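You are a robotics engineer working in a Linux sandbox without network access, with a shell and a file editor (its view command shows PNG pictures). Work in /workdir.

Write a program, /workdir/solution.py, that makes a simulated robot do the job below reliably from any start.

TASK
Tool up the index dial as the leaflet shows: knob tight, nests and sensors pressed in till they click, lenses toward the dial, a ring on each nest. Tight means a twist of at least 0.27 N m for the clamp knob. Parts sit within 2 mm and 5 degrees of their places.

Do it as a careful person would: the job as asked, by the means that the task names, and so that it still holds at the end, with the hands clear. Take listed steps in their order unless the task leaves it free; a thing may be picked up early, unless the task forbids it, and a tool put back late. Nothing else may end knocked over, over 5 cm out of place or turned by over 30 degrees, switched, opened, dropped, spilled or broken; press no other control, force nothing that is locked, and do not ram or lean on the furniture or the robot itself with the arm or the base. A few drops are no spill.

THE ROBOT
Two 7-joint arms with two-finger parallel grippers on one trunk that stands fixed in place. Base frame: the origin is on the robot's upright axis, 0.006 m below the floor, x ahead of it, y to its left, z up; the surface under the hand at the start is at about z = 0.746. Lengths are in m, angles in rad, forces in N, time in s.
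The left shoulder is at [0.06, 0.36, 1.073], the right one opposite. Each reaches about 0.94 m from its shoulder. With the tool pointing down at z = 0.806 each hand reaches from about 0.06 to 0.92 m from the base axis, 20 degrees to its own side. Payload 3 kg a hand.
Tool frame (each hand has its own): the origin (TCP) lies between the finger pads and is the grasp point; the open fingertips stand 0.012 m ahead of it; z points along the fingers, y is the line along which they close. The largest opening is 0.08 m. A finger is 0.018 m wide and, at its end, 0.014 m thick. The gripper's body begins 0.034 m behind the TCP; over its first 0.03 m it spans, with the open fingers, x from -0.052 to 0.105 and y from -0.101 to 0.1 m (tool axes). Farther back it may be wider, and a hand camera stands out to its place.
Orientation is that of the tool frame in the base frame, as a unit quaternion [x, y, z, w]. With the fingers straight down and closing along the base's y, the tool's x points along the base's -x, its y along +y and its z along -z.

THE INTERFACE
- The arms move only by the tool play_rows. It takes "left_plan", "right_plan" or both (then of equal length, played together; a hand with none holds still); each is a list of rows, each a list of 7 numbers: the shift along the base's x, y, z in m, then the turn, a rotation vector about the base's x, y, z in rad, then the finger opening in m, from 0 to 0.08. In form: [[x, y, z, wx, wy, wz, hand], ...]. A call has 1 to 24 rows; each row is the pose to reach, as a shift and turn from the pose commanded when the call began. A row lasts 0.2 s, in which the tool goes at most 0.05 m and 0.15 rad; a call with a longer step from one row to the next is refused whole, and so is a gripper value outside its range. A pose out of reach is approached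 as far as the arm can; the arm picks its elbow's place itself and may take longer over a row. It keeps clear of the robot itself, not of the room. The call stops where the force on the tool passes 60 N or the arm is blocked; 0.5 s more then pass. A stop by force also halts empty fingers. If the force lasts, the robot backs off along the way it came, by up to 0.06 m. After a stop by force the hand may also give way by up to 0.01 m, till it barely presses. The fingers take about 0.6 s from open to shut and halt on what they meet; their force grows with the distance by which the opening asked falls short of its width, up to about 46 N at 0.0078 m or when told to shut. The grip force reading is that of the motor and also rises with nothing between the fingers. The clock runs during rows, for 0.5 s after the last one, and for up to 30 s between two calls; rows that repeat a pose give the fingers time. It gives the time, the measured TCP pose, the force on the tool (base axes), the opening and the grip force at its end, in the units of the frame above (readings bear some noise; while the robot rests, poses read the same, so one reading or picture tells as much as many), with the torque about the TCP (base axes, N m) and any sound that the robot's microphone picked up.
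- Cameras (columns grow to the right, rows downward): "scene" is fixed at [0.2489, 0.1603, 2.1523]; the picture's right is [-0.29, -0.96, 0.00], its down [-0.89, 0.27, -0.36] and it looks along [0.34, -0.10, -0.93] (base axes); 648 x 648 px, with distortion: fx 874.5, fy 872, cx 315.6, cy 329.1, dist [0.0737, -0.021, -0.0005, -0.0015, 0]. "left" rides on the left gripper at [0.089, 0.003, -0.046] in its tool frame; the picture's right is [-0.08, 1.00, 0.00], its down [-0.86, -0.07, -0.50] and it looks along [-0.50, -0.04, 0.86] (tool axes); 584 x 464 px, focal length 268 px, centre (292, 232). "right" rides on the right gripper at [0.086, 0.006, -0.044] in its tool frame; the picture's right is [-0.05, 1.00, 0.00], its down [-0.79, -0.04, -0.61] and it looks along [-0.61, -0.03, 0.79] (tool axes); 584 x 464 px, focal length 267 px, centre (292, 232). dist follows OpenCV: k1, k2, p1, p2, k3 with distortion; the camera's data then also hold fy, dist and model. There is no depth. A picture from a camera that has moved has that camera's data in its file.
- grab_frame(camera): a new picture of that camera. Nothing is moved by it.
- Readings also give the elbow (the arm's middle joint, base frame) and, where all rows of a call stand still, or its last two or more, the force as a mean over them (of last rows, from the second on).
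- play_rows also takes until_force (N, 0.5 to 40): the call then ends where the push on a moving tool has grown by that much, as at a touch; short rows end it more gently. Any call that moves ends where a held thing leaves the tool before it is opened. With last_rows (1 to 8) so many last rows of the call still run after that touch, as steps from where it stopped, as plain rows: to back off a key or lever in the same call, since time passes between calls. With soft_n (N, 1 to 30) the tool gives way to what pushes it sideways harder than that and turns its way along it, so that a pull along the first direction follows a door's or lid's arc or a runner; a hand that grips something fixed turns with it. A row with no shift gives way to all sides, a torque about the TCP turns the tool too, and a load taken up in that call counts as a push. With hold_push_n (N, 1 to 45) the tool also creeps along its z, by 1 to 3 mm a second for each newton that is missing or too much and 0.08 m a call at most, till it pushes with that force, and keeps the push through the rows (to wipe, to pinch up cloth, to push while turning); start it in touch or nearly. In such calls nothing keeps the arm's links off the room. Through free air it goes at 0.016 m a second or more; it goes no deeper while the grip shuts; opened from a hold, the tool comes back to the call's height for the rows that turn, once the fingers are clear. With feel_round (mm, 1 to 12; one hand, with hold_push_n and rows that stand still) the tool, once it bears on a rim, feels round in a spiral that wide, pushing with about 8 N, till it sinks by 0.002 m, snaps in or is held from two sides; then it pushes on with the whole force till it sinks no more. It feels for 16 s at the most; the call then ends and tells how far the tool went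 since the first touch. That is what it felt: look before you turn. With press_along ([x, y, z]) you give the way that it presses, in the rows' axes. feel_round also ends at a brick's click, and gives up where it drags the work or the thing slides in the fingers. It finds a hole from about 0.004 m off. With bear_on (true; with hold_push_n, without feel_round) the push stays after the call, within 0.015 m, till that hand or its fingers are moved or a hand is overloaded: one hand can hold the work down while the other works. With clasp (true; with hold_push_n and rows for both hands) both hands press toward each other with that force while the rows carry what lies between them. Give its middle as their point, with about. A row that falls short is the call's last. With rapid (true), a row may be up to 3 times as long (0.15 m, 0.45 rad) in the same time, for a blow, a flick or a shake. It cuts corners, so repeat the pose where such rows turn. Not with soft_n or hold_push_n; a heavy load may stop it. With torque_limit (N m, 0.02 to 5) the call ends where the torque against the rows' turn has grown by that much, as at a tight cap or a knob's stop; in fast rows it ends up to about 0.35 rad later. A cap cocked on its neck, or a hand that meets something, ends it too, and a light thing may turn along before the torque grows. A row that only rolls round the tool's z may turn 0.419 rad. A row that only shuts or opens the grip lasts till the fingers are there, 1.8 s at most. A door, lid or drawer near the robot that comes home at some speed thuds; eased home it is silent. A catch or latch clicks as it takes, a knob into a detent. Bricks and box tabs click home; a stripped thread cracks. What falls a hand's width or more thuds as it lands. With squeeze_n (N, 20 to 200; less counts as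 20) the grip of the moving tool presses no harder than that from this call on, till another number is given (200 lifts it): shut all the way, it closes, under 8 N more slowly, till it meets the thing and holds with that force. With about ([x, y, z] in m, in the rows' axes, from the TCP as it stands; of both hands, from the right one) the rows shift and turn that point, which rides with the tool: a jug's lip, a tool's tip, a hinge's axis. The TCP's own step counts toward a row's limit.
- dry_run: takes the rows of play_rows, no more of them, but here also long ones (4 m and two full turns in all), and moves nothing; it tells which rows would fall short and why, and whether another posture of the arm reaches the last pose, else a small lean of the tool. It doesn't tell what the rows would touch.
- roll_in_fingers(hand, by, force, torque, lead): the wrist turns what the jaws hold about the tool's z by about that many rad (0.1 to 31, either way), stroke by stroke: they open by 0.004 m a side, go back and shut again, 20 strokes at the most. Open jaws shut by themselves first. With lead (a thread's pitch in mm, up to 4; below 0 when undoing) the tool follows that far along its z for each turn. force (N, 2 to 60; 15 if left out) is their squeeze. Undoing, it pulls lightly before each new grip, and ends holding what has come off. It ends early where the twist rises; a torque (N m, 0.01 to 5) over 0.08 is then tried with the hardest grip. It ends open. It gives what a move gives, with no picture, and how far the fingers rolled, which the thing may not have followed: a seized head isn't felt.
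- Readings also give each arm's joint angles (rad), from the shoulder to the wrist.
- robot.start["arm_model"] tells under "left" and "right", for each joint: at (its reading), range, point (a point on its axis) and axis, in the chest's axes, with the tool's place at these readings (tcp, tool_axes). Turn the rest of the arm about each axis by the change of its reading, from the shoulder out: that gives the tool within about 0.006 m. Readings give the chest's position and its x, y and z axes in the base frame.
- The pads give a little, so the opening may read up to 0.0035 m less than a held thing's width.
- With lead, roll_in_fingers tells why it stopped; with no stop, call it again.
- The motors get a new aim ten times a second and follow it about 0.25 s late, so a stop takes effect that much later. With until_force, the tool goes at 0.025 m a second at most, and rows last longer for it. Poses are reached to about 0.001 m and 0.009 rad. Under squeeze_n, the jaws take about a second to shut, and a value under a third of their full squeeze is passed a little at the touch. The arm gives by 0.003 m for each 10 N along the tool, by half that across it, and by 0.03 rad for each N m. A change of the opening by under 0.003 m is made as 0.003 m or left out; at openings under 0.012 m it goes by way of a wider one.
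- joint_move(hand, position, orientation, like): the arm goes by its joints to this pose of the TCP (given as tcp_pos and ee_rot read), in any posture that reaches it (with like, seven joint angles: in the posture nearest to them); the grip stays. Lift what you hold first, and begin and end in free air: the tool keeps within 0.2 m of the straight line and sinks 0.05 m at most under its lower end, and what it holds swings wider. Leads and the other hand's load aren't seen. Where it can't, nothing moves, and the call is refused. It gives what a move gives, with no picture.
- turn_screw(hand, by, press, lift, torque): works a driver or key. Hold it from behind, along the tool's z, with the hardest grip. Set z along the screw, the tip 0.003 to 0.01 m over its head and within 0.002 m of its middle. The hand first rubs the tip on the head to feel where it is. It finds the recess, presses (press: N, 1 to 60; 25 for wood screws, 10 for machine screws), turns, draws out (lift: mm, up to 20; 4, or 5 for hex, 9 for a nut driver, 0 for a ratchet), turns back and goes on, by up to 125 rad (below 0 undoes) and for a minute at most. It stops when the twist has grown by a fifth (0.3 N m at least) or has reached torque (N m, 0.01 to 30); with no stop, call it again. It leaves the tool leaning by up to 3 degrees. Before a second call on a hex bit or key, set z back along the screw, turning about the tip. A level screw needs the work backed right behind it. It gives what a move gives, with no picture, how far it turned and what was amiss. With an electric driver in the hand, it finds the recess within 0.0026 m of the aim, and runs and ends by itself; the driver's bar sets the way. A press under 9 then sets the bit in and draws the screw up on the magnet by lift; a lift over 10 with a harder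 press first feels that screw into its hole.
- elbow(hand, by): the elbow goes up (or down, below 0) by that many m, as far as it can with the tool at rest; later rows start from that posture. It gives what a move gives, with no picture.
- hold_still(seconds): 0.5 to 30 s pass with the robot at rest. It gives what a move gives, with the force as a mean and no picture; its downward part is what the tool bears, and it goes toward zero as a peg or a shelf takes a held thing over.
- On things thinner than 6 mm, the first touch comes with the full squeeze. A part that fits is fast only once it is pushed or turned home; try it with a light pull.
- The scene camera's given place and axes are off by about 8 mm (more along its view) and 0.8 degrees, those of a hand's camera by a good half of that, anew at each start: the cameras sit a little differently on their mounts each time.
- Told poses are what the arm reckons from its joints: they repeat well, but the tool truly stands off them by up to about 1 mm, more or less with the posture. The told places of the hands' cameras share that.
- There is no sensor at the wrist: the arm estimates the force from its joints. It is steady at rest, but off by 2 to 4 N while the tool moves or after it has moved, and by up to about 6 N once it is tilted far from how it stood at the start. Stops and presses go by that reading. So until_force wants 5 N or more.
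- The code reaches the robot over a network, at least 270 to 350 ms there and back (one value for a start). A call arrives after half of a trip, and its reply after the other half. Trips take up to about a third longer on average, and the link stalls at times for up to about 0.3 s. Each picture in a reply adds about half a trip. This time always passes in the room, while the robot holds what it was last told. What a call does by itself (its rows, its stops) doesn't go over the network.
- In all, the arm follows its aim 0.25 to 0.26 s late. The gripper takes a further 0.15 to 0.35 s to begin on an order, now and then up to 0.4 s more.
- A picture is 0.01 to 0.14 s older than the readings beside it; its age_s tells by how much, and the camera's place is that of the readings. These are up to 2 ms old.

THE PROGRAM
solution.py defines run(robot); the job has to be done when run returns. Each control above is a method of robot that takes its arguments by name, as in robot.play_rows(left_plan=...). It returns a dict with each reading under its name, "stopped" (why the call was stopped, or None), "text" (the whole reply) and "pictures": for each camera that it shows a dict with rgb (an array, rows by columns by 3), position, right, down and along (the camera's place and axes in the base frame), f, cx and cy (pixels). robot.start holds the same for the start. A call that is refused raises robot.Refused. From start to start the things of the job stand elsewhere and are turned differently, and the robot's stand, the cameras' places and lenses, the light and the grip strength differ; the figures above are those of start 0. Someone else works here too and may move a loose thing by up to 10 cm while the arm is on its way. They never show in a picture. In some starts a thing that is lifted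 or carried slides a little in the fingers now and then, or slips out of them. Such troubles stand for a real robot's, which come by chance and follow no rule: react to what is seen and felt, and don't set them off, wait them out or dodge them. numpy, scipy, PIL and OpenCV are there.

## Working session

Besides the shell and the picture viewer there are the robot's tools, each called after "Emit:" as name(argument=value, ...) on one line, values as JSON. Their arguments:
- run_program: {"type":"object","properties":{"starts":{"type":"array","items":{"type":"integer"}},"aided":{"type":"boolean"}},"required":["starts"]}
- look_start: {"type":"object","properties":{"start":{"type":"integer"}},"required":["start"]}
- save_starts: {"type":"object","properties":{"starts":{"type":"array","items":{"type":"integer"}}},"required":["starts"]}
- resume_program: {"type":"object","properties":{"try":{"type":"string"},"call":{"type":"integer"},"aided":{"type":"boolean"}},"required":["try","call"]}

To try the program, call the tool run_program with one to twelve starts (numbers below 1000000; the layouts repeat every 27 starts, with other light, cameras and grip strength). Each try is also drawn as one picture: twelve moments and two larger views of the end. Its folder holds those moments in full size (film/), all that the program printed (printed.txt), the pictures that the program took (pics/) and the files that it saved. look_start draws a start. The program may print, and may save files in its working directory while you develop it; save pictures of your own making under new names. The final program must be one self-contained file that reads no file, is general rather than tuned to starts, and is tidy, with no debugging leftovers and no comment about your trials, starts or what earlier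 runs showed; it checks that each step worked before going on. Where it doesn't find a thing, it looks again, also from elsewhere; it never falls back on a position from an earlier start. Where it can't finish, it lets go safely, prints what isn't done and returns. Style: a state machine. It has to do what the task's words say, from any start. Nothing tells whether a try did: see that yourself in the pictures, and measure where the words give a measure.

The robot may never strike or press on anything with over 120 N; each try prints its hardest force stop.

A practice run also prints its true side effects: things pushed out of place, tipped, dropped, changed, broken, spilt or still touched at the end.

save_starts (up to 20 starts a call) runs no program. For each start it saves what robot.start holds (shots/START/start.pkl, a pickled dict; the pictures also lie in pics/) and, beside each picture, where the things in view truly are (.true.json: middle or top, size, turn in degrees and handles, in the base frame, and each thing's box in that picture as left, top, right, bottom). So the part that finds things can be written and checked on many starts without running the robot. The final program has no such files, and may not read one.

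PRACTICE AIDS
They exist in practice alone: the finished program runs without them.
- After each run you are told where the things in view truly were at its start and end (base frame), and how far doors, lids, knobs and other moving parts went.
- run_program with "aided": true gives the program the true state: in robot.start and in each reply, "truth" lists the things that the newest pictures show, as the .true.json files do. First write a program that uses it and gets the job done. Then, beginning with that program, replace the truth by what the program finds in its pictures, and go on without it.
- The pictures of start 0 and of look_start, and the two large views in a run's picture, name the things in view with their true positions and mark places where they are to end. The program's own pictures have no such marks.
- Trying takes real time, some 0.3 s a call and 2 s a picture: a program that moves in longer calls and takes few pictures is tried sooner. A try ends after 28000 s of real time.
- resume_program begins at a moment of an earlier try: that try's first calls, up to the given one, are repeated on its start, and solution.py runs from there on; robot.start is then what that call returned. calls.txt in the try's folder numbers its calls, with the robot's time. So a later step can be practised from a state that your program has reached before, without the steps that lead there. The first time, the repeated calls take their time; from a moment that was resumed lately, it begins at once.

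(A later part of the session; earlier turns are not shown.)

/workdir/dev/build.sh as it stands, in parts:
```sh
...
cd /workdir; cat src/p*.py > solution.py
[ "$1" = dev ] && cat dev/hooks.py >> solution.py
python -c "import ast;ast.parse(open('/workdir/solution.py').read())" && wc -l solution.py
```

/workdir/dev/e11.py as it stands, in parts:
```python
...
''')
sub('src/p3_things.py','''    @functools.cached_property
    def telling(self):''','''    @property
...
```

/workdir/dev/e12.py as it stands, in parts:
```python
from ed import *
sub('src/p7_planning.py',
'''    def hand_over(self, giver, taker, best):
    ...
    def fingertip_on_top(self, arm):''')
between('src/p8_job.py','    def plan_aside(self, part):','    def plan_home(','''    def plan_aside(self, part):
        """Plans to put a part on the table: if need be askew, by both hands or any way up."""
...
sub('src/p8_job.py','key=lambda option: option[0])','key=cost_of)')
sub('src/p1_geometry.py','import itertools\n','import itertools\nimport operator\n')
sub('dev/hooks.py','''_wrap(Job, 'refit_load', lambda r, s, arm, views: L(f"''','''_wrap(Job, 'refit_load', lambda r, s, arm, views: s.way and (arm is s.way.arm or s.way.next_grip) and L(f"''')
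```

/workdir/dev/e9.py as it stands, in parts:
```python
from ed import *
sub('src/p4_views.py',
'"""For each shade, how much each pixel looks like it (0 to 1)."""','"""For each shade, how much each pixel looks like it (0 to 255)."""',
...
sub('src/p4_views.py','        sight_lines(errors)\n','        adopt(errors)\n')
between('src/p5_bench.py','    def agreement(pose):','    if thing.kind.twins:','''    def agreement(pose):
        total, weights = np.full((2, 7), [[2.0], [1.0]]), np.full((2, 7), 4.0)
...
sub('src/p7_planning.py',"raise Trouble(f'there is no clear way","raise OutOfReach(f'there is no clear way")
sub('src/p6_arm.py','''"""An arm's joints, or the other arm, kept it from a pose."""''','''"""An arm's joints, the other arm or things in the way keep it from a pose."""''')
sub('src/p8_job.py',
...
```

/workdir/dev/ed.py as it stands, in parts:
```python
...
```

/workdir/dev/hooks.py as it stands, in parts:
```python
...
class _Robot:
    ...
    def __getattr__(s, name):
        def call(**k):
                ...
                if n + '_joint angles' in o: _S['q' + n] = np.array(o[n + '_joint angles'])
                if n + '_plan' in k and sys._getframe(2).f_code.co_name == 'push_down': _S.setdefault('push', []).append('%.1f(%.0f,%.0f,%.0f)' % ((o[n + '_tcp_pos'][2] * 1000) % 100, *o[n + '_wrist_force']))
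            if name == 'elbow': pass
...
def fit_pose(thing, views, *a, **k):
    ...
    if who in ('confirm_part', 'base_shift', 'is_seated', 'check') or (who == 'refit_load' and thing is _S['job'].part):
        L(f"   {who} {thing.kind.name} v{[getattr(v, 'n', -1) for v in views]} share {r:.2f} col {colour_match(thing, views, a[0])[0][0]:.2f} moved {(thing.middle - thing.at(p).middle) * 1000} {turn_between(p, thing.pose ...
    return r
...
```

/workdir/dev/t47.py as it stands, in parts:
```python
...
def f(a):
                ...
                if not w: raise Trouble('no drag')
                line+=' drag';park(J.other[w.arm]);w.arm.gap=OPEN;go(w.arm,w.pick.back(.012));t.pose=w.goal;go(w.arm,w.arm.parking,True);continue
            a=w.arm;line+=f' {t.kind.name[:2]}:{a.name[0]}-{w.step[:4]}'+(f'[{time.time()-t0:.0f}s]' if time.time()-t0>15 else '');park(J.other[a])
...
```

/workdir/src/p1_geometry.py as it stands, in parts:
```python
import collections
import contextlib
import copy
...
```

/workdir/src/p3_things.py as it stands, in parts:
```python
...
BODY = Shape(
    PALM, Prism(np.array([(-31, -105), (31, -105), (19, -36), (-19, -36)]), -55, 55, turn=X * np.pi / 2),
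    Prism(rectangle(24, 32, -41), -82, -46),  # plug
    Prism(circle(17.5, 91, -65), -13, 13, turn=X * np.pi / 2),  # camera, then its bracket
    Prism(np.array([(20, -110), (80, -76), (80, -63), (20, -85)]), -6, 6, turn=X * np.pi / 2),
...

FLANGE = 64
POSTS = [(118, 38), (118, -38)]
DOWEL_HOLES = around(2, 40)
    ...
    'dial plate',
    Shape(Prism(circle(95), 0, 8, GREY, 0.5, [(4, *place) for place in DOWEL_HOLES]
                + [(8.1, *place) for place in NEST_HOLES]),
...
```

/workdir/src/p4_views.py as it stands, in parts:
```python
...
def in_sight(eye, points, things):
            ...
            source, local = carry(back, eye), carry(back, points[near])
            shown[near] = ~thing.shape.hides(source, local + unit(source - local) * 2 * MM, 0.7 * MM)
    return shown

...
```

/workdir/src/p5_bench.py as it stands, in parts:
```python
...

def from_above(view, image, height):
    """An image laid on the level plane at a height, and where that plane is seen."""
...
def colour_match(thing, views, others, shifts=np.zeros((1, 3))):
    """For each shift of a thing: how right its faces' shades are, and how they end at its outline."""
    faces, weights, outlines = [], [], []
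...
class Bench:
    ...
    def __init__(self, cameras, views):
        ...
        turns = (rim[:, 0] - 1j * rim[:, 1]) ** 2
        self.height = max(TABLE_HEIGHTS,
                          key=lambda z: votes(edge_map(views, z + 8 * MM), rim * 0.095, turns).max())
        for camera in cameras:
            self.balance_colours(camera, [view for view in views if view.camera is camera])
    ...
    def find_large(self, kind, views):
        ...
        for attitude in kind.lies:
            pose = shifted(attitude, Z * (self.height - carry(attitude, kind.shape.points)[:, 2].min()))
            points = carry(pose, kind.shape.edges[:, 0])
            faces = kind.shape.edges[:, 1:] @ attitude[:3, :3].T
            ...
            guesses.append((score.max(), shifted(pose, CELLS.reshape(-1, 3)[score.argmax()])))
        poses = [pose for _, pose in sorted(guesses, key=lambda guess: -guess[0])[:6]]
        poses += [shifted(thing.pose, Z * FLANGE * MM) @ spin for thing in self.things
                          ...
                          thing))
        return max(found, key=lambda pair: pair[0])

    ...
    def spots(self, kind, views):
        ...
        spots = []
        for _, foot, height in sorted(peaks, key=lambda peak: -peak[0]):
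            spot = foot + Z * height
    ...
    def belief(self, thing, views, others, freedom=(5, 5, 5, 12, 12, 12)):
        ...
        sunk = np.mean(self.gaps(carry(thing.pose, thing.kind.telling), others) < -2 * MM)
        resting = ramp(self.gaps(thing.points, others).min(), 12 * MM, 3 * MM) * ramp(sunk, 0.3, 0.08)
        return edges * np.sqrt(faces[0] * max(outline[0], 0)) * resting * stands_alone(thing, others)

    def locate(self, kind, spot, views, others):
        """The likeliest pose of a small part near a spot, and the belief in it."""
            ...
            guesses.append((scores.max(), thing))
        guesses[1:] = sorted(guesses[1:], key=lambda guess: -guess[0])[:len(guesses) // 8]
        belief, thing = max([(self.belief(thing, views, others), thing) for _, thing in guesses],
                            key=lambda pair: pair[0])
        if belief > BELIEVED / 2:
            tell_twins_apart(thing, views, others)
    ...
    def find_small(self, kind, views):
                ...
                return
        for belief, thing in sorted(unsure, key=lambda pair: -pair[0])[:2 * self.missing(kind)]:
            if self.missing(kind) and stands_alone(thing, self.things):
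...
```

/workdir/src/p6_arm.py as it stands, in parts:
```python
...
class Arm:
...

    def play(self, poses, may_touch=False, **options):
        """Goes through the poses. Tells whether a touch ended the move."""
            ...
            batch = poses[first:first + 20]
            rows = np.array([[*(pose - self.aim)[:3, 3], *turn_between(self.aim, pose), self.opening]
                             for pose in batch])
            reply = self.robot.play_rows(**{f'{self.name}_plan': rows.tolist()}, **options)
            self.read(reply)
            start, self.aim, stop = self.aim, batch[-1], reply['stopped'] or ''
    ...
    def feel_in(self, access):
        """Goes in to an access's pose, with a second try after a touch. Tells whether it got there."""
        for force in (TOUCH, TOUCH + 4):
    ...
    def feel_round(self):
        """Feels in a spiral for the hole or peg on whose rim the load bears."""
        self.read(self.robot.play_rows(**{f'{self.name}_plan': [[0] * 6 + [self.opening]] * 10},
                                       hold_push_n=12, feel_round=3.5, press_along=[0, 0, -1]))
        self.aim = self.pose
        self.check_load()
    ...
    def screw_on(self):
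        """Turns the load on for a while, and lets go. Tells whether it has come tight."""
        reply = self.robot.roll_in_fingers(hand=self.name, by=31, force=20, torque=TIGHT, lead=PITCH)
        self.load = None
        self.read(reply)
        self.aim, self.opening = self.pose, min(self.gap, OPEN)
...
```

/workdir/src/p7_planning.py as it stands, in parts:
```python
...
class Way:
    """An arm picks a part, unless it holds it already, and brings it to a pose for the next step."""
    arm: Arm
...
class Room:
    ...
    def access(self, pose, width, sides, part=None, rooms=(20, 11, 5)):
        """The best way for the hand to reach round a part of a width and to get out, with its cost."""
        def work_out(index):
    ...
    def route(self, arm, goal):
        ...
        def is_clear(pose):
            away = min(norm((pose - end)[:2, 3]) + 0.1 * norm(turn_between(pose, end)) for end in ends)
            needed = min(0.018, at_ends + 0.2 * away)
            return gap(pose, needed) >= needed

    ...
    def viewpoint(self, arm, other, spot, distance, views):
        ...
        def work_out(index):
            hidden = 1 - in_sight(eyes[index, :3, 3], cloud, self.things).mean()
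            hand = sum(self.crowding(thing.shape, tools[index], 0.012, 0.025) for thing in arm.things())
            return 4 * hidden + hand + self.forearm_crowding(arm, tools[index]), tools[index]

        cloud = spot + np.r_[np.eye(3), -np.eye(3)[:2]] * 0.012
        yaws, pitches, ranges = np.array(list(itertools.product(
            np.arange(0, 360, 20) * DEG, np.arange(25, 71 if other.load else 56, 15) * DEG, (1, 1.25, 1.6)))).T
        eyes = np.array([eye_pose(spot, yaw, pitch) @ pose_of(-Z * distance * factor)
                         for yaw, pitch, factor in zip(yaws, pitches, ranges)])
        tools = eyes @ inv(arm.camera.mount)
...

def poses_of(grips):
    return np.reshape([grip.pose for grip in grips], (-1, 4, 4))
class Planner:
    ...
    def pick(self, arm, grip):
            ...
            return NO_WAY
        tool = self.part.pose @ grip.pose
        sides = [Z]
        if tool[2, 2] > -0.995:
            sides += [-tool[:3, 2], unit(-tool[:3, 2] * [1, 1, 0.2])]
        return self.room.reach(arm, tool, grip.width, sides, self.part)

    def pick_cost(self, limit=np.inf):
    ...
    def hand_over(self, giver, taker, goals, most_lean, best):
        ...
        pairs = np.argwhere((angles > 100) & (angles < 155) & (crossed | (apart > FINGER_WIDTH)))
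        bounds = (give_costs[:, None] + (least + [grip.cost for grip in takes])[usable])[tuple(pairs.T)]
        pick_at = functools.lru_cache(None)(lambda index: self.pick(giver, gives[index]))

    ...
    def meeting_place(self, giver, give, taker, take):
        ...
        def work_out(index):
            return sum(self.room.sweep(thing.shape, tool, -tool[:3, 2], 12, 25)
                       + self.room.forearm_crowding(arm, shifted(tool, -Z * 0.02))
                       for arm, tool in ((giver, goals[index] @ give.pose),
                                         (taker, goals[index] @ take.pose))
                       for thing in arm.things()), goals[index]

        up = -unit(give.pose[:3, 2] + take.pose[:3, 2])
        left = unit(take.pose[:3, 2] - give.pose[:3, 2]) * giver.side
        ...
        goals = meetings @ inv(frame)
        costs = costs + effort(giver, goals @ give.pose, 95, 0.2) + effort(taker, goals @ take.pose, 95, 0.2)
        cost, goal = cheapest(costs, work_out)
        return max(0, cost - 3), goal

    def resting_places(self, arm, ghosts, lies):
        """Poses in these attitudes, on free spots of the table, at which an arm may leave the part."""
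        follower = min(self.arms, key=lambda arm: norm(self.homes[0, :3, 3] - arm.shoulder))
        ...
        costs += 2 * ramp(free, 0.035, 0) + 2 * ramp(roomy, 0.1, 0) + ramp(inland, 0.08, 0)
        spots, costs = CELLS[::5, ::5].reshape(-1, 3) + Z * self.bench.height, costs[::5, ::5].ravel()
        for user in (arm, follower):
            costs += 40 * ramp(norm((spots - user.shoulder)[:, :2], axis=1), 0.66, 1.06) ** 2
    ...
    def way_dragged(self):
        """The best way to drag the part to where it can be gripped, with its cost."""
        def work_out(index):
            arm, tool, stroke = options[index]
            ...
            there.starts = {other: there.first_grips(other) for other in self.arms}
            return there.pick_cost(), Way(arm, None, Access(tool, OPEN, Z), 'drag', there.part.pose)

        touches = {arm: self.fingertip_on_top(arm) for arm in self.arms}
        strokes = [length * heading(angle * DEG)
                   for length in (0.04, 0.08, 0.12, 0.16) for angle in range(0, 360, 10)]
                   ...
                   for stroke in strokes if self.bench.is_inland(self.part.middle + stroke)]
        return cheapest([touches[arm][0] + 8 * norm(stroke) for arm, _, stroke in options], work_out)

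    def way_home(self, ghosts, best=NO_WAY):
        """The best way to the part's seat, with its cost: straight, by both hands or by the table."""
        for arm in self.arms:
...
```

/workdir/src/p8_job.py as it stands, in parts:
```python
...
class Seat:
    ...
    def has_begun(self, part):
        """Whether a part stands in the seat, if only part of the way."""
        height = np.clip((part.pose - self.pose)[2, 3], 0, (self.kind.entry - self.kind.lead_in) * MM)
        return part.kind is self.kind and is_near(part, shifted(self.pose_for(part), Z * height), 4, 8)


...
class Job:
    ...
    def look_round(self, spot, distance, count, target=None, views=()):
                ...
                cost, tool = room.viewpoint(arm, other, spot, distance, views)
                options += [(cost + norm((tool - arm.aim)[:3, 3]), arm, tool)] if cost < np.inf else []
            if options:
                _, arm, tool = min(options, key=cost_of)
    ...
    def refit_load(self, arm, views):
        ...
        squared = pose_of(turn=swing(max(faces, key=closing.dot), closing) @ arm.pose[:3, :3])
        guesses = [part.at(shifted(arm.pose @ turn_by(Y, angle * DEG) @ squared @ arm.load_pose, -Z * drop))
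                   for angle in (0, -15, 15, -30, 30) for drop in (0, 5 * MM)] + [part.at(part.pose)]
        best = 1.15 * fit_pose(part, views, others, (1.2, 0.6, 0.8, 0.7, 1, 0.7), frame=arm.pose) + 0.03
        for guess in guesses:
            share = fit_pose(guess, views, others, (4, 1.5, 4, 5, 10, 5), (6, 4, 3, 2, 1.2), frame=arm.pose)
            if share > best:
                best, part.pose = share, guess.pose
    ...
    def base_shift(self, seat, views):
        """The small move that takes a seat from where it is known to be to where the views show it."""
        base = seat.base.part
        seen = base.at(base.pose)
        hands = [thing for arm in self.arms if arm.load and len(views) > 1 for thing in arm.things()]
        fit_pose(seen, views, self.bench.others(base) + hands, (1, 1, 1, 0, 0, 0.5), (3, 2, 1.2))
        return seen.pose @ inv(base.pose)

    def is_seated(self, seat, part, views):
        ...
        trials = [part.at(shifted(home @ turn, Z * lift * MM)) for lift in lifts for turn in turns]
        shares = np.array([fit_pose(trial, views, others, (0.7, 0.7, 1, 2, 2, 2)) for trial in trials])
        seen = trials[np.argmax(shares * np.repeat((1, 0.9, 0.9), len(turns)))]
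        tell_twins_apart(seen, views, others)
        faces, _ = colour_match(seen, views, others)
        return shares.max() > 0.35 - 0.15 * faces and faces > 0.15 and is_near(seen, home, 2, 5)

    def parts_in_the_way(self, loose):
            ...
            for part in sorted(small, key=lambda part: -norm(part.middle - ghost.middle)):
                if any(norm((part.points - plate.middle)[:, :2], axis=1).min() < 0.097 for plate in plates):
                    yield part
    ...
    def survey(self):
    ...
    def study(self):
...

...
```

View /workdir/start0/pics/000_scene.png

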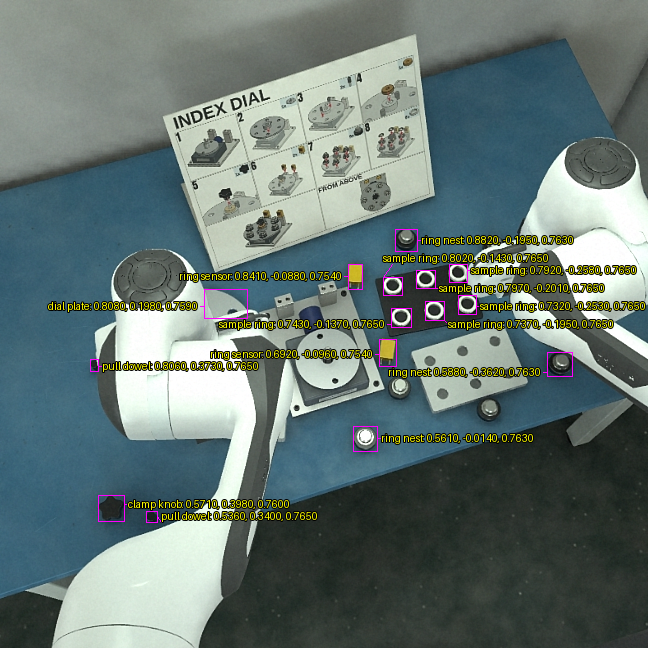

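```bash
cd /workdir/dev && cat > e13.py <<'EOF'
from ed import *
sub('src/p1_geometry.py','import collections\n','''"""Tools up the index dial in the leaflet's order: plate, dowels, washer, knob, sensors,
nests and rings.

The hand cameras survey the table, and models of the things are fitted to their pictures.
For each seat, a planner finds a grip and a clear way: straight to the seat, from hand to
hand, or by way of the table. The state machine (Job, at the end) carries that out by sight
and touch, and checks each part in its seat before it goes on to the next.
"""
import collections
''')
sub('src/p3_things.py','''    PALM, Prism(np.array([(-31, -105), (31, -105), (19, -36), (-19, -36)]), -55, 55, turn=X * np.pi / 2),
''','''    PALM,
    Prism(np.array([(-31, -105), (31, -105), (19, -36), (-19, -36)]), -55, 55, turn=X * np.pi / 2),
''')
sub('src/p4_views.py','''            shown[near] = ~thing.shape.hides(source, local + unit(source - local) * 2 * MM, 0.7 * MM)
''','''            local += unit(source - local) * 2 * MM
            shown[near] = ~thing.shape.hides(source, local, 0.7 * MM)
''')
sub('src/p5_bench.py',
'"""For each shift of a thing: how right its faces\' shades are, and how they end at its outline."""','"""For each shift of a thing: how right its shades are, and how they end at its outline."""',
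'''        self.height = max(TABLE_HEIGHTS,
                          key=lambda z: votes(edge_map(views, z + 8 * MM), rim * 0.095, turns).max())
''','''        plate_votes = [votes(edge_map(views, height + 8 * MM), rim * PLATE_RADIUS * MM, turns).max()
                       for height in TABLE_HEIGHTS]
        self.height = TABLE_HEIGHTS[np.argmax(plate_votes)]
''',
'''            pose = shifted(attitude, Z * (self.height - carry(attitude, kind.shape.points)[:, 2].min()))
''','''            lowest = carry(attitude, kind.shape.points)[:, 2].min()
            pose = shifted(attitude, Z * (self.height - lowest))
''',
'''        resting = ramp(self.gaps(thing.points, others).min(), 12 * MM, 3 * MM) * ramp(sunk, 0.3, 0.08)
        return edges * np.sqrt(faces[0] * max(outline[0], 0)) * resting * stands_alone(thing, others)
''','''        resting = ramp(self.gaps(thing.points, others).min(), 12 * MM, 3 * MM)
        possible = resting * ramp(sunk, 0.3, 0.08) * stands_alone(thing, others)
        return edges * np.sqrt(faces[0] * max(outline[0], 0)) * possible
''',
'''        poses = [pose for _, pose in sorted(guesses, key=lambda guess: -guess[0])[:6]]''','''        poses = [pose for _, pose in best_first(guesses)[:6]]''',
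'''        return max(found, key=lambda pair: pair[0])''','''        return best_first(found)[0]''',
'''sorted(peaks, key=lambda peak: -peak[0])''','best_first(peaks)',
'''sorted(guesses[1:], key=lambda guess: -guess[0])''','best_first(guesses[1:])',
'''        belief, thing = max([(self.belief(thing, views, others), thing) for _, thing in guesses],
                            key=lambda pair: pair[0])
''','''        fitted = [(self.belief(thing, views, others), thing) for _, thing in guesses]
        belief, thing = best_first(fitted)[0]
''',
'''sorted(unsure, key=lambda pair: -pair[0])''','best_first(unsure)',
'''def from_above(view, image, height):''','''def best_first(guesses):
    """Sorts tuples that begin with a score."""
    return sorted(guesses, key=lambda guess: -guess[0])


def from_above(view, image, height):''')
sub('src/p3_things.py','FLANGE = 64\n','FLANGE, PLATE_RADIUS = 64, 95\n','''    Shape(Prism(circle(95), 0, 8, GREY''','''    Shape(Prism(circle(PLATE_RADIUS), 0, 8, GREY''')
sub('src/p6_arm.py','''            rows = np.array([[*(pose - self.aim)[:3, 3], *turn_between(self.aim, pose), self.opening]
                             for pose in batch])
            reply = self.robot.play_rows(**{f'{self.name}_plan': rows.tolist()}, **options)
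''','''            rows = [np.r_[(pose - self.aim)[:3, 3], turn_between(self.aim, pose), self.opening]
                    for pose in batch]
            reply = self.play_rows(rows, **options)
''','''            reply = self.play_rows(rows, **options)
            self.read(reply)
''','''            reply = self.play_rows(rows, **options)
''','''    def play(self, poses, may_touch=False, **options):''','''    def play_rows(self, rows, **options):
        reply = self.robot.play_rows(**{f'{self.name}_plan': np.array(rows).tolist()}, **options)
        self.read(reply)
        return reply

    def play(self, poses, may_touch=False, **options):''',
'''        self.read(self.robot.play_rows(**{f'{self.name}_plan': [[0] * 6 + [self.opening]] * 10},
                                       hold_push_n=12, feel_round=3.5, press_along=[0, 0, -1]))
''','''        self.play_rows([[0] * 6 + [self.opening]] * 10,
                       hold_push_n=12, feel_round=3.5, press_along=[0, 0, -1])
''',
'"""Goes in to an access\'s pose, with a second try after a touch. Tells whether it got there."""','"""Goes in to an access\'s pose, once more after a touch. Tells whether it got there."""',
'''        reply = self.robot.roll_in_fingers(hand=self.name, by=31, force=20, torque=TIGHT, lead=PITCH)
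''','''        reply = self.robot.roll_in_fingers(hand=self.name, by=31, force=20,
                                           torque=TIGHT, lead=PITCH)
''')
sub('src/p7_planning.py',
'"""An arm picks a part, unless it holds it already, and brings it to a pose for the next step."""','"""An arm picks a part, unless it holds it, and brings it to a pose for the next step."""',
'"""The best way for the hand to reach round a part of a width and to get out, with its cost."""','"""The best way to reach round a part of a width and to get out, with its cost."""',
'''            away = min(norm((pose - end)[:2, 3]) + 0.1 * norm(turn_between(pose, end)) for end in ends)
''','''            away = min(norm((pose - end)[:2, 3]) + 0.1 * norm(turn_between(pose, end))
                       for end in ends)
''',
'''            hidden = 1 - in_sight(eyes[index, :3, 3], cloud, self.things).mean()
            hand = sum(self.crowding(thing.shape, tools[index], 0.012, 0.025) for thing in arm.things())
            return 4 * hidden + hand + self.forearm_crowding(arm, tools[index]), tools[index]
''','''            tool, hidden = tools[index], 1 - in_sight(eyes[index, :3, 3], cloud, self.things).mean()
            hand = sum(self.crowding(thing.shape, tool, 0.012, 0.025) for thing in arm.things())
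            return 4 * hidden + hand + self.forearm_crowding(arm, tool), tool
''',
'''            np.arange(0, 360, 20) * DEG, np.arange(25, 71 if other.load else 56, 15) * DEG, (1, 1.25, 1.6)))).T
''','''            np.arange(0, 360, 20) * DEG, np.arange(25, 71 if other.load else 56, 15) * DEG,
            (1, 1.25, 1.6)))).T
''',
'''        bounds = (give_costs[:, None] + (least + [grip.cost for grip in takes])[usable])[tuple(pairs.T)]
''','''        take_costs = (least + [grip.cost for grip in takes])[usable]
        bounds = give_costs[pairs[:, 0]] + take_costs[pairs[:, 1]]
''',
'''        costs = costs + effort(giver, goals @ give.pose, 95, 0.2) + effort(taker, goals @ take.pose, 95, 0.2)
        cost, goal = cheapest(costs, work_out)
''','''        efforts = sum(effort(arm, goals @ grip.pose, 95, 0.2) for arm, grip in hands)
        cost, goal = cheapest(costs + efforts, work_out)
''',
'''            return sum(self.room.sweep(thing.shape, tool, -tool[:3, 2], 12, 25)
                       + self.room.forearm_crowding(arm, shifted(tool, -Z * 0.02))
                       for arm, tool in ((giver, goals[index] @ give.pose),
                                         (taker, goals[index] @ take.pose))
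                       for thing in arm.things()), goals[index]

''','''            tools = [(arm, goals[index] @ grip.pose) for arm, grip in hands]
            return sum(self.room.sweep(thing.shape, tool, -tool[:3, 2], 12, 25)
                       + self.room.forearm_crowding(arm, shifted(tool, -Z * 0.02))
                       for arm, tool in tools for thing in arm.things()), goals[index]

        hands = (giver, give), (taker, take)
''',
'"""Poses in these attitudes, on free spots of the table, at which an arm may leave the part."""','"""Poses in these attitudes, on free spots of the table, for an arm to leave the part."""',
'''        spots, costs = CELLS[::5, ::5].reshape(-1, 3) + Z * self.bench.height, costs[::5, ::5].ravel()
''','''        costs = costs[::5, ::5].ravel()
        spots = CELLS[::5, ::5].reshape(-1, 3) + Z * self.bench.height
''',
'''        return cheapest([touches[arm][0] + 8 * norm(stroke) for arm, _, stroke in options], work_out)
''','''        costs = [touches[arm][0] + 8 * norm(stroke) for arm, _, stroke in options]
        return cheapest(costs, work_out)
''',
'"""The best way to the part\'s seat, with its cost: straight, by both hands or by the table."""','"""The best way to the seat, with its cost: straight, by the table or by both hands."""')
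sub('src/p8_job.py','''        height = np.clip((part.pose - self.pose)[2, 3], 0, (self.kind.entry - self.kind.lead_in) * MM)
        return part.kind is self.kind and is_near(part, shifted(self.pose_for(part), Z * height), 4, 8)
''','''        highest = (self.kind.entry - self.kind.lead_in) * MM
        lift = Z * np.clip((part.pose - self.pose)[2, 3], 0, highest)
        return part.kind is self.kind and is_near(part, shifted(self.pose_for(part), lift), 4, 8)
''',
'''                options += [(cost + norm((tool - arm.aim)[:3, 3]), arm, tool)] if cost < np.inf else []
''','''                if cost < np.inf:
                    options.append((cost + norm((tool - arm.aim)[:3, 3]), arm, tool))
''',
'''        guesses = [part.at(shifted(arm.pose @ turn_by(Y, angle * DEG) @ squared @ arm.load_pose, -Z * drop))
                   for angle in (0, -15, 15, -30, 30) for drop in (0, 5 * MM)] + [part.at(part.pose)]
        best = 1.15 * fit_pose(part, views, others, (1.2, 0.6, 0.8, 0.7, 1, 0.7), frame=arm.pose) + 0.03
        for guess in guesses:
            share = fit_pose(guess, views, others, (4, 1.5, 4, 5, 10, 5), (6, 4, 3, 2, 1.2), frame=arm.pose)
''','''        poses = [shifted(arm.pose @ turn_by(Y, angle * DEG) @ squared @ arm.load_pose, -Z * drop)
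                 for angle in (0, -15, 15, -30, 30) for drop in (0, 5 * MM)] + [part.pose]
        fit = functools.partial(fit_pose, views=views, others=others, frame=arm.pose)
        best = 1.15 * fit(part, freedom=(1.2, 0.6, 0.8, 0.7, 1, 0.7)) + 0.03
        for guess in map(part.at, poses):
            share = fit(guess, freedom=(4, 1.5, 4, 5, 10, 5), reaches=(6, 4, 3, 2, 1.2))
''',
'"""The small move that takes a seat from where it is known to be to where the views show it."""','"""The small move from where a seat is known to be to where the views show it."""',
'''        hands = [thing for arm in self.arms if arm.load and len(views) > 1 for thing in arm.things()]
''','''        hands = [thing for arm in self.arms if arm.load and len(views) > 1
                 for thing in arm.things()]
''',
'''        shares = np.array([fit_pose(trial, views, others, (0.7, 0.7, 1, 2, 2, 2)) for trial in trials])
        seen = trials[np.argmax(shares * np.repeat((1, 0.9, 0.9), len(turns)))]
''','''        shares = [fit_pose(trial, views, others, (0.7, 0.7, 1, 2, 2, 2)) for trial in trials]
        seen = trials[np.argmax(np.repeat((1, 0.9, 0.9), len(turns)) * shares)]
''','return shares.max() > 0.35','return max(shares) > 0.35',
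'''                if any(norm((part.points - plate.middle)[:, :2], axis=1).min() < 0.097 for plate in plates):
''','''                if any(norm((part.points - plate.middle)[:, :2], axis=1).min()
                       < (PLATE_RADIUS + 2) * MM for plate in plates):
''',
'''                eye = eye_pose(nudge + [x, self.middle + y * arm.side, z], yaw * arm.side * DEG, pitch * DEG)
''','''                place = nudge + [x, self.middle + y * arm.side, z]
                eye = eye_pose(place, yaw * arm.side * DEG, pitch * DEG)
''',
'''        if not self.bench.still_there(self.part, self.look_round(self.part.middle, 0.17, 3, self.part)):
''','''        views = self.look_round(self.part.middle, 0.17, 3, self.part)
        if not self.bench.still_there(self.part, views):
''',
'''        planner, best = self.planner(self.part), NO_WAY
        for arm in self.arms:
            best = planner.carry_to(arm, self.part.pose[None], self.part.kind.most_lean, step, 0, best)
''','''        planner, best = self.planner(self.part), NO_WAY
        for arm in self.arms:
            best = planner.carry_to(arm, self.part.pose[None], kind.most_lean, step, 0, best)
''','''        step = IN_PLACE.get(self.part.kind)
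        if not step:
            return self.press if self.part.kind.pressed else self.check
''','''        kind, step = self.part.kind, IN_PLACE.get(self.part.kind)
        if not step:
            return self.press if kind.pressed else self.check
''','return self.check if self.part.kind is PLATE else self.choose','return self.check if kind is PLATE else self.choose')
sub('dev/hooks.py','colour_match(thing, views, a[0])',"colour_match(thing, views, a[0] if a else k['others'])")
EOF
python e13.py && ./build.sh dev; cd ..; awk 'length>100{print FILENAME":"FNR": "$0}' src/*.py; cat data/t47_3.txt
```

```text
2440 solution.py
```

```bash
cd /workdir && sed -i "s/sys._getframe(2).f_code.co_name == 'push_down'/sys._getframe(3).f_code.co_name == 'push_down'/" dev/hooks.py && dev/build.sh dev; sleep 560; cat data/t47_3.txt; ps aux | grep t47 | head
```

```text
2440 solution.py
55 3 323s  | DROP[165.  34.]t180 ne:l-hand[26s] ne:r-put_ ne:r-put_ se:l-put_[17s] di:l-inse | drag FAIL(nest: there is no clear way for the left arm)#12
56 3 88s  | MOVE[-110.    5.]t90 ne:l-put_ se:l-put_ ne:r-put_ di:l-inse
54 3 430s  | MOVE[190. -69.]t107 se:r-hand[16s] se:l-put_ se:r-put_[26s] di:l-inse | DROP[ 187. -202.]t180 ne:l-hand[76s] ne:r-inse | MOVE[ 157. -349.]t180 ne:r-hand[55s] ne:l-inse | ne:r-hand[36s] ne:l-inse
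57 3 130s  | DROP[214.  60.]t90 se:l-put_ ne:l-put_ wa:r-put_ ne:r-put_ se:l-put_[18s] se:r-put_ di:l-inse
58 3 150s 
agent     8246  0.0  0.0   4320  2652 ?        S    21:38   0:00 grep t47
```

```bash
cd /workdir/dev && cat > t50.py <<'EOF'
from t48 import *
print(t.kind.name,t.middle*1000,tilt_of(t.pose)/DEG,B.height, carry(inv(B.things[0].pose),t.middle)*1000)
for q in B.things:
    d=q.distance(t.points).min()
    if q is not t and d<.08: print('  ',q.kind.name,q.middle*1000,round(d*1000))
c,w=J.planner(t).way_dragged();print(c,w and (w.arm.name,lean(w.pick.pose),w.pick.pose,(w.goal-t.pose)[:3,3]*1000))
a=w.arm;print(a.reserves(w.pick.back(.012)).ravel())
for z in (.03,.06,.1,.15): print(z,a.reserves(w.pick.back(z)).ravel(),J.room(a,t).tightness(a,w.pick.back(z),OPEN))
EOF
timeout 560 python t50.py 55,3,12; cat ../data/t47_3.txt | tail -n +6
```

```text
nest [585.5 -37.1 756.1] 179.99999829245272 0.7389133739782332 [-77.6 -14.4  17.2]
   indexer [698.5 -15.7 793.9] 2
   dial plate [662.1 -17.9 815.9] 30
   washer [662.1 -17.9 833.3] 56
   knob [663.1 -18.9 852.5] 65
   nest [602.2 -57.7 820.1] 30
   nest [597.7  14.1 820.1] 36
   nest [666.5 -89.7 820.1] 59
   nest [657.6  53.8 820.1] 78
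   dowel [622.1 -20.4 811.9] 28
-1.4656175719068907 ('left', 46, array([[-0.5,  0.5,  0.7,  0.6],
       [ 0.8,  0.5,  0.1, -0. ],
       [-0.3,  0.7, -0.7,  0.8],
       [ 0. ,  0. ,  0. ,  1. ]]), array([-61.3,  51.4,   0. ]))
[23.4 15.4  2.   4.8 14.8  5.1 10.4]
0.03 [23.9 15.3  2.3  4.8 14.8  5.2 10.4] 4.70631272305225
0.06 [24.6 15.1  2.7  4.8 14.8  5.5 10.4] -2.3802281084071537
0.1 [25.3 14.8  3.3  4.9 14.7  6.  10.4] -8.803205889960863
0.15 [25.7 14.7  4.   5.2 14.6  6.5 10.4] -9.229154005112214
60 3 213s  | DROP[-123.  -24.]t90 ne:l-hand[60s] ne:r-put_ do:l-put_ di:l-inse | DROP[-89.  14.]t180 ne:r-hand[31s] ne:l-put_ ne:l-inse
```

```bash
cd /workdir/dev && cat > e14.py <<'EOF'
from ed import *
sub('src/p7_planning.py','''            return there.pick_cost(), Way(arm, None, Access(tool, OPEN, Z), 'drag', there.part.pose)
''','''            coming, access = self.room.access(shifted(tool, Z * 6 * MM), OPEN, ways_in(tool))
            return coming + there.pick_cost(), Way(arm, None, access, 'drag', there.part.pose)
''','''        tool = self.part.pose @ grip.pose
        sides = [Z]
        if tool[2, 2] > -0.995:
            sides += [-tool[:3, 2], unit(-tool[:3, 2] * [1, 1, 0.2])]
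        return self.room.reach(arm, tool, grip.width, sides, self.part)
''','''        tool = self.part.pose @ grip.pose
        return self.room.reach(arm, tool, grip.width, ways_in(tool), self.part)
''','''def poses_of(grips):''','''def ways_in(tool):
    """The sides from which a tool pose may be reached, the best first."""
    along = tool[:3, 2]
    return [Z, -along, unit(-along * [1, 1, 0.2])] if along[2] > -0.995 else [Z]


def poses_of(grips):''')
sub('src/p8_job.py','''        self.move(arm, way.pick.back(0.012))
        arm.way_out = arm.aim[:3, 3]
        if not arm.feel_to(way.pick.back(-8 * MM), pace=MM):
            raise Trouble(f'the {self.part.kind.name} was not felt')
        arm.play([shifted(arm.aim, -Z * 2.5 * MM)])
        arm.feel_to(shifted(arm.aim, stroke), 25)
        arm.way_out = arm.aim[:3, 3] + Z * 0.03
        arm.leave()
''','''        self.move(arm, way.pick.back())
        arm.way_out = arm.aim[:3, 3]
        if not (arm.feel_in(way.pick) and arm.feel_to(shifted(arm.aim, -Z * 0.014), pace=MM)):
            raise Trouble(f'the {self.part.kind.name} was not felt where it was seen')
        arm.play([shifted(arm.aim, -Z * 2.5 * MM)])
        arm.feel_to(shifted(arm.aim, stroke), 25)
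        arm.go(shifted(arm.aim, Z * 9 * MM))
        arm.way_out = arm.aim[:3, 3] + way.pick.side * HOVER
        arm.leave()
''')
sub('dev/t47.py','go(w.arm,w.pick.back(.012))','go(w.arm,w.pick.back())')
EOF
python e14.py; ./build.sh dev; cat >> t50.py <<'EOF'
print(w.pick.side);a.gap=OPEN;print(len(J.room(a).route(a,w.pick.back())))
EOF
timeout 560 python t50.py 55,3,12 | tail -12; cat ../data/t47_3.txt | tail -n +7; grep -l "== drag" /workdir/*/*/log.txt /workdir/*/*/*/log.txt 2>/dev/null
```

```text
2445 solution.py
   dowel [622.1 -20.4 811.9] 28
1.1509375602405023 ('right', 53, array([[-0.3, -0.6,  0.7,  0.6],
       [-0.9,  0.2, -0.3, -0.1],
       [ 0.1, -0.8, -0.6,  0.8],
       [ 0. ,  0. ,  0. ,  1. ]]), array([-37.6, -13.7,   0. ]))
[27.6 13.7  1.7  7.1 13.5  6.3 10.5]
0.03 [28.6 13.3  1.9  7.3 13.4  6.2  9.7] -5.634653504300204
0.06 [30.1 12.8  2.2  7.7 13.2  6.1  8.3] -6.398005117361409
0.1 [31.8 12.1  2.6  8.1 13.   6.   6.5] -7.475374018375764
0.15 [33.5 11.5  3.1  8.7 12.7  5.9  4.2] -8.624549315886496
[-0.9  0.4  0.1]
5
59 3 439s  | DROP[-103.  -25.]t90 ne:l-put_ se:r-put_ se:l-put_[24s] di:l-inse | MOVE[ -37. -408.]t0 ne:r-inse[63s] | ne:r-hand[79s] ne:l-inse
62 3 214s  | ne:l-put_ DROP[-91. -45.]t90 se:r-put_[18s] di:l-inse | DROP[ -30. -433.]t180 ne:r-hand[47s] ne:l-inse | ri:r-put_[33s] ri:l-inse
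/workdir/runs/016_start65/log.txt
/workdir/runs/018_start81/log.txt
/workdir/runs/018_start93/log.txt
/workdir/runs/019_start100/log.txt
/workdir/runs/019_start81/log.txt
```

```bash
cd /workdir && while pgrep -f t47.py >/dev/null; do sleep 5; done; tail -n +9 data/t47_3.txt
```

```text
Still running in the background as job /tmp/bash_jobs.1000/10746f897b9b (pid 8405).
```

```bash
cd /workdir && sleep 500; tail -n +9 data/t47_3.txt
```

```text
61 3 550s  | ne:l-put_ se:l-put_[24s] se:l-put_[41s] di:l-inse | MOVE[ -73. -106.]t0 ne:l-inse[20s] | ne:r-hand[33s] ne:l-put_ DROP[  2. 166.]t180 ne:r-hand[82s] ne:l-inse | DROP[-58. 114.]t0 ri:l-put_[48s] ri:r-inse | drag ri:r-inse
63 3 242s  | se:r-put_[39s] do:r-put_[16s] di:l-inse | DROP[ -33. -115.]t35 ne:r-hand[19s] ne:l-inse | ne:l-put_[28s] ne:r-inse
64 3 473s  | DROP[173. -48.]t120 ne:r-hand[26s] ne:l-put_ se:l-put_ ne:l-put_ di:l-inse | DROP[-170. -224.]t180 ne:r-hand[58s] ne:l-inse | DROP[ -37. -125.]t90 drag ne:l-hand[34s] ne:r-inse | FAIL(ring: no drag)#18
65 3 512s  | drag di:l-inse | DROP[-127.  205.]t180 do:r-hand[106s] do:l-inse | ne:r-inse[15s] | DROP[-85. -20.]t180 ne:r-hand[49s] ne:l-inse | ne:l-hand[44s] ne:r-put_ ne:r-inse | MOVE[  43. -111.]t0 ri:r-put_[37s] ri:r-inse
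66 3 231s  | DROP[-84. -18.]t120 ne:l-put_ ne:r-hand[62s] ne:l-put_ di:l-inse | MOVE[-78.  69.]t0 kn:r-put_[17s] kn:l-inse | ne:l-inse[15s] | MOVE[103. 314.]t90 ne:l-hand[16s] ne:r-put_ ne:l-inse
68 3 305s  | DROP[ 25. 190.]t180 do:l-hand[38s] do:r-inse | DROP[-82. -44.]t90 ne:r-inse[16s] | DROP[ -20. -111.]t0 ne:l-inse[16s] | DROP[ -50. -112.]t35 ne:l-inse[27s] | ne:l-hand[26s] ne:r-inse | DROP[-89.  28.]t120 ne:r-hand[35s] ne:l-put_ ne:l-inse
67 3 404s  | DROP[ -97. -118.]t90 se:r-put_[19s] se:r-put_[22s] ne:l-put_ di:l-inse | drag FAIL(dowel: there is no clear way for the left arm)#2 | drag FAIL(nest: there is no clear way for the left arm)#12
69 3 145s  | ri:r-put_[27s] ri:r-inse
70 3 246s  | DROP[ -32. -119.]t90 se:r-put_[20s] se:l-hand se:r-inse | DROP[ 33. 136.]t120 ne:r-inse[20s] | MOVE[-156. -229.]t0 ne:r-inse[16s] | DROP[ 153. -249.]t120 ne:r-hand[45s] ne:l-inse | ne:l-hand[35s] ne:r-put_ DROP[  79. -326.]t0 ne:r-inse
72 3 203s  | MOVE[-112.  -70.]t35 ne:r-inse[22s]
71 3 332s  | DROP[  57. -112.]t0 FAIL(ring: no drag)#17 | ri:r-put_[27s] DROP[  20. -334.]t0 ri:r-inse
```

```bash
cd /workdir/dev && cat > t51.py <<'EOF'
from t48 import *
print(t.kind.name,t.middle*1000,tilt_of(t.pose)/DEG,B.height, carry(inv(B.things[0].pose),t.middle)*1000, bearing(B.things[0].pose[:3,0])/DEG)
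for q in B.things:
    d=q.distance(t.points).min()
    if q is not t and d<.06: print('  ',q.kind.name,carry(inv(B.things[0].pose),q.middle)*1000,round(d*1000))
P=J.planner(t)
for a in J.arms:
    c,tool=P.fingertip_on_top(a);print(a.name,c,P.room.tightness(a,tool,OPEN),lean(tool))
c,w=P.way_dragged();print(c,w and (w.arm.name,lean(w.pick.pose),(w.goal-t.pose)[:3,3]*1000))
if w: a=w.arm;a.gap=OPEN;print(len(J.room(a).route(a,w.pick.back())))
EOF
for c in 64,3,18 71,3,17 67,3,2 67,3,12; do timeout 280 python t51.py $c; done
```

```text
ring [ 690.1 -342.7  741.6] 0.0 0.738012045165419 [  28.6 -152.6    3.6] -6.560247971389346
   indexer [36.5  0.  55. ] 56
   dial plate [ 0.  0. 77.] 57
   ring tray [ 100.3 -206.     8.9] 10
   nest tray [ -56.7 -244.4    8.3] 7
left 10.53091980506318 9.402407618390168 68
right -2.571909399504208 -3.201378752759592 2
inf None
ring [ 591.4 -276.7  749. ] 8.537736462515939e-07 0.7453989622799168 [ -16.8 -105.3    3.6] -6.798608621271169
   indexer [36.5 -0.  55. ] 9
   dial plate [-0. -0. 77.] 57
   ring tray [  61.7 -222.7    7.8] 19
   nest tray [ -70.  -225.     6.9] 21
   ring [  56.9 -111.6    3.6] 41
   nest [-62.3 -36.   81.2] 59
   nest [ -0.  -71.9  81.2] 57
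left -2.1951547996575984 -2.99132553055947 44
right -2.534047165352616 -3.0582690364294334 19
inf None
Still running in the background as job /tmp/bash_jobs.1000/29284345bc8e (pid 9319).
```

```bash
cd /workdir/dev && kill -- -$(cat /tmp/bash_jobs.1000/29284345bc8e/pid); cat /tmp/bash_jobs.1000/29284345bc8e/stdout | tail -n +20; cat > t52.py <<'EOF'
from t48 import *
P=J.planner(t);self=P
for a in J.arms:
    c,tool=P.fingertip_on_top(a)
    if P.room.tightness(a,tool,OPEN)>-.5: continue
    print(a.name,'access',self.room.access(shifted(tool, Z * 6 * MM), OPEN, ways_in(tool))[0],tool[:3,:3])
    for length in (0.04, 0.08, 0.12, 0.16):
        r=''
        for angle in range(0, 360, 10):
            stroke=length*heading(angle*DEG)
            if not B.is_inland(t.middle+stroke): r+='~';continue
            S=np.linspace(stroke, 0, 8, endpoint=False)
            if any(self.room.clearance(self.kind.shape, shifted(self.part.pose, shift), MM) < 0 for shift in S): r+='#';continue
            if any(self.room.tightness(a, shifted(tool, shift), OPEN) > -0.5 for shift in S): r+='h';continue
            there = copy.copy(self);there.part = self.part.at(shifted(self.part.pose, stroke));there.starts = {other: there.first_grips(other) for other in self.arms}
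            r+='p' if there.pick_cost()==np.inf else 'O'
        print(length,r,flush=True)
EOF
timeout 280 python t52.py 64,3,18;timeout 280 python t52.py 71,3,17
```

```text
right access 0.0271717854404246 [[ 1.  -0.2 -0. ]
 [-0.2 -1.  -0. ]
 [ 0.   0.  -1. ]]
0.04 ######hhhhhhhhhhhh########p#########
0.08 #############hhhh###################
0.12 ###############hh###################
0.16 ###############hh###################
left access 1.1788915817072418 [[ 0.5  0.5  0.7]
 [ 0.8 -0.7 -0.1]
 [ 0.4  0.6 -0.7]]
0.04 h###############ppppp############hhh
0.08 #################pp#################
0.12 ################~~~#################
0.16 ##############~~~~~~~~##############
right access 1.3012061046452077 [[-0.3 -1.  -0.1]
 [-0.9  0.3  0.3]
 [-0.3  0.1 -0.9]]
0.04 h###############ppppp############hhh
0.08 #################pp#################
0.12 ################~~~#################
0.16 ##############~~~~~~~~##############
```

```bash
cd /workdir/dev && python - <<'EOF'
from ed import *
sub('src/p7_planning.py','''        """The best way to drag the part to where it can be gripped, with its cost."""
''','''        """The best way to drag the part to where it can be gripped, or else into the open."""
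''','''            return coming + there.pick_cost(), Way(arm, None, access, 'drag', there.part.pose)
''','''            picking = there.pick_cost(14 - 40 * min(norm((there.part.middle - dial)[:2]), 0.22))
            return coming + picking, Way(arm, None, access, 'drag', there.part.pose)
''','''        touches = {arm: self.fingertip_on_top(arm) for arm in self.arms}
''','''        dial, = (thing.middle for thing in self.bench.things if thing.kind is INDEXER)
        touches = {arm: self.fingertip_on_top(arm) for arm in self.arms}
''')
EOF
cat > t53.py <<'EOF'
from t48 import *
for i in range(4):
    J.studied=[t];n=J.choose().__name__;print(n,J.part is t,J.way and J.way.step,flush=True)
    if n!='drag': break
    c,w=J.planner(t).way_dragged();print(c,w and (w.arm.name,lean(w.pick.pose),(w.goal-t.pose)[:3,3]*1000))
    a=w.arm;a.gap=OPEN;print(len(J.room(a).route(a,w.pick.back())));t.pose=w.goal
EOF
for c in 64,3,18 71,3,17 67,3,2 67,3,12; do timeout 400 python t53.py $c; done;  tail -n +20 ../data/t47_3.txt
```

```text
drag True None
4.0634594282515994 ('right', 2, array([ -6.9, -39.4,   0. ]))
5
pick True put_down
drag True None
6.387781491733689 ('right', 19, array([-80.,   0.,   0.]))
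5
pick True put_down
drag True None
Still running in the background as job /tmp/bash_jobs.1000/1db4ac5038ed (pid 9834).
```

```bash
tail -n +9 /tmp/bash_jobs.1000/1db4ac5038ed/stdout; cat /tmp/bash_jobs.1000/1db4ac5038ed/stderr | tail; pgrep -f t47.py
```

```text
drag True None
0.9099787072617653 ('left', 39, array([ 27.4, -75.2,   0. ]))
5
pick True hand_over
drag True None
-0.30244447476897807 ('left', 26, array([ 75.2, -27.4,   0. ]))
5
drag True None
-0.12225144076151162 ('left', 1, array([30.6, 25.7,  0. ]))
5
drag True None
73 3 162s  | DROP[174.  54.]t120 ne:r-hand[49s] ne:l-put_ ne:r-put_ do:r-put_ di:r-inse
75 3 460s  | ne:r-put_[26s] DROP[156. -30.]t35 ne:r-put_[34s] ne:r-put_ se:l-put_[21s] di:l-inse | DROP[-97. -11.]t90 drag FAIL(dowel: there is no clear way for the left arm)#2 | DROP[-89. -49.]t180 ne:l-hand[45s] ne:r-inse
74 3 781s  | DROP[-83.  61.]t0 ne:r-put_ wa:l-put_[31s] di:l-inse | MOVE[ 213. -468.]t0 ne:r-inse[22s] | DROP[  -2. -106.]t120 ne:r-hand[18s] ne:l-inse | drag DROP[  62. -102.]t90 FAIL(nest: no drag)#12
76 3 401s  | DROP[-95. -98.]t0 ne:r-inse[23s] | MOVE[ -34. -368.]t0 ne:r-inse[22s] | DROP[-91.  50.]t0 ne:r-put_[51s] ne:r-inse | ri:r-put_[51s] ri:r-inse
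77 3 721s  | se:r-put_[34s] MOVE[ 71. 152.]t94 se:r-put_[25s] ne:l-put_ di:l-inse | DROP[  4. 145.]t90 drag do:r-hand[16s] do:l-inse | DROP[-87. -26.]t0 ne:r-inse[15s] | DROP[-84. -50.]t90 ne:l-hand[114s] FAIL(nest: there is no clear way for the left arm)#12 | ri:l-put_[56s] FAIL(ring: there is no clear way for the left arm)#18
78 3 566s  | MOVE[197.  17.]t90 se:r-put_[25s] ne:l-put_ se:l-put_[39s] di:l-inse | drag DROP[-45.  99.]t90 drag FAIL(dowel: there is no clear way for the right arm)#2
80 3 186s  | di:l-inse[24s] | DROP[186. -29.]t0 ne:r-inse[17s] | DROP[-163. -174.]t35 ne:r-inse[21s] | ne:r-inse[21s]
8156
8180
8181
```

```bash
cd /workdir/dev && pkill -f t47.py; cat > t54.py <<'EOF'
from t48 import *
print(t.kind.name,t.middle*1000,round(tilt_of(t.pose)/DEG), carry(inv(B.things[0].pose),t.middle)*1000, bearing(B.things[0].pose[:3,0])/DEG,[(a.name,a.load is not None,a.pose[:3,3]*1000,lean(a.pose),a.reserves(a.pose).ravel()) for a in J.arms])
for q in B.things:
    d=q.distance(t.points).min()
    if q is not t and d<.04: print('  ',q.kind.name,carry(inv(B.things[0].pose),q.middle)*1000,round(d*1000))
EOF
for c in 67,3,12 74,3,12 77,3,12 77,3,18 78,3,2 75,3,2; do timeout 100 python t54.py $c; done
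```

```text
nest [542.6 -68.6 760. ] 90 [ -35.6 -100.5   18.9] 2.604180562011191 [('left', False, array([ 220.1,  620.1, 1102.9]), 0, array([49.7,  5.1, 12.7, 13.2, 10.3, 12.6, 34.7])), ('right', False, array([ 220.1, -619.9, 1102.9]), 0, array([49.7,  5.1, 12.7, 13.2, 10.3, 12.6, 34.6]))]
   indexer [36.5  0.  55. ] 2
   dial plate [ 0.  0. 77.] 26
   nest tray [ -70.1 -224.8    6.8] 22
   nest [ -0.  -71.9  81.2] 29
   nest [-62.3 -36.   81.2] 38
nest [ 537.1 -175.   759.2] 90 [  62.  -101.6   18.9] 4.69714057477819 [('left', False, array([ 220. ,  620.2, 1102.9]), 0, array([49.7,  5.1, 12.7, 13.2, 10.3, 12.6, 34.7])), ('right', False, array([ 220. , -619.8, 1102.9]), 0, array([49.7,  5.1, 12.7, 13.2, 10.3, 12.6, 34.6]))]
   indexer [36.5  0.  55. ] 4
   dial plate [-0. -0. 77.] 26
   ring tray [ 104.9 -223.5    7.4] 19
   nest tray [ -65.5 -189.1    7.4] 37
   ring [  74.7 -165.7   19.9] 30
   nest [  0.  -71.9  81.2] 38
   nest [ 62.3 -36.   81.2] 37
nest [361.4 -85.2 752.2] 90 [-84.2 -49.6  18.9] -5.969775663319578 [('left', False, array([ 220. ,  620.1, 1103.1]), 0, array([49.7,  5.1, 12.7, 13.2, 10.3, 12.6, 34.7])), ('right', False, array([ 220. , -619.9, 1103.1]), 0, array([49.7,  5.1, 12.7, 13.2, 10.3, 12.6, 34.6]))]
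   indexer [36.5  0.  55. ] 5
   dial plate [ 0.  0. 77.] 26
   nest [-62.3 -35.9  81.2] 26
ring [ 407.4 -146.7  791.9] 0 [ -32.  -106.    58.6] -5.969775663319578 [('left', True, array([ 408. , -146. ,  803.5]), 16, array([19. , 17.2, 10.9,  8.4, 12.9, 13.1,  3.4])), ('right', False, array([ 220. , -619.9, 1103.1]), 0, array([49.7,  5.1, 12.7, 13.2, 10.3, 12.6, 34.6]))]
   indexer [36.5  0.  55. ] 35
   dial plate [ 0.  0. 77.] 3
   ring [ -0.  -71.9  91.9] 26
   nest [  0.  -71.9  81.2] 12
dowel [414.3  69.9 745.9] 90 [-45.1  99.3   7. ] -5.944368110542666 [('left', False, array([ 220. ,  619.9, 1102.8]), 0, array([49.7,  5.1, 12.7, 13.2, 10.3, 12.6, 34.6])), ('right', False, array([ 220. , -620.1, 1102.8]), 0, array([49.7,  5.1, 12.7, 13.2, 10.3, 12.6, 34.7]))]
   indexer [36.5  0.  55. ] 8
   sensor [-26.3 166.6   7.9] 29
dowel [ 555.  -108.5  736.5] 90 [-97.  -10.6   7. ] 3.5942299023314415 [('left', False, array([ 220. ,  620.1, 1103.1]), 0, array([49.7,  5.1, 12.7, 13.2, 10.3, 12.6, 34.7])), ('right', False, array([ 220. , -619.9, 1103.1]), 0, array([49.7,  5.1, 12.7, 13.2, 10.3, 12.6, 34.6]))]
   indexer [36.5 -0.  55. ] 27
   nest [-139.3   -5.9   16.7] 17
```

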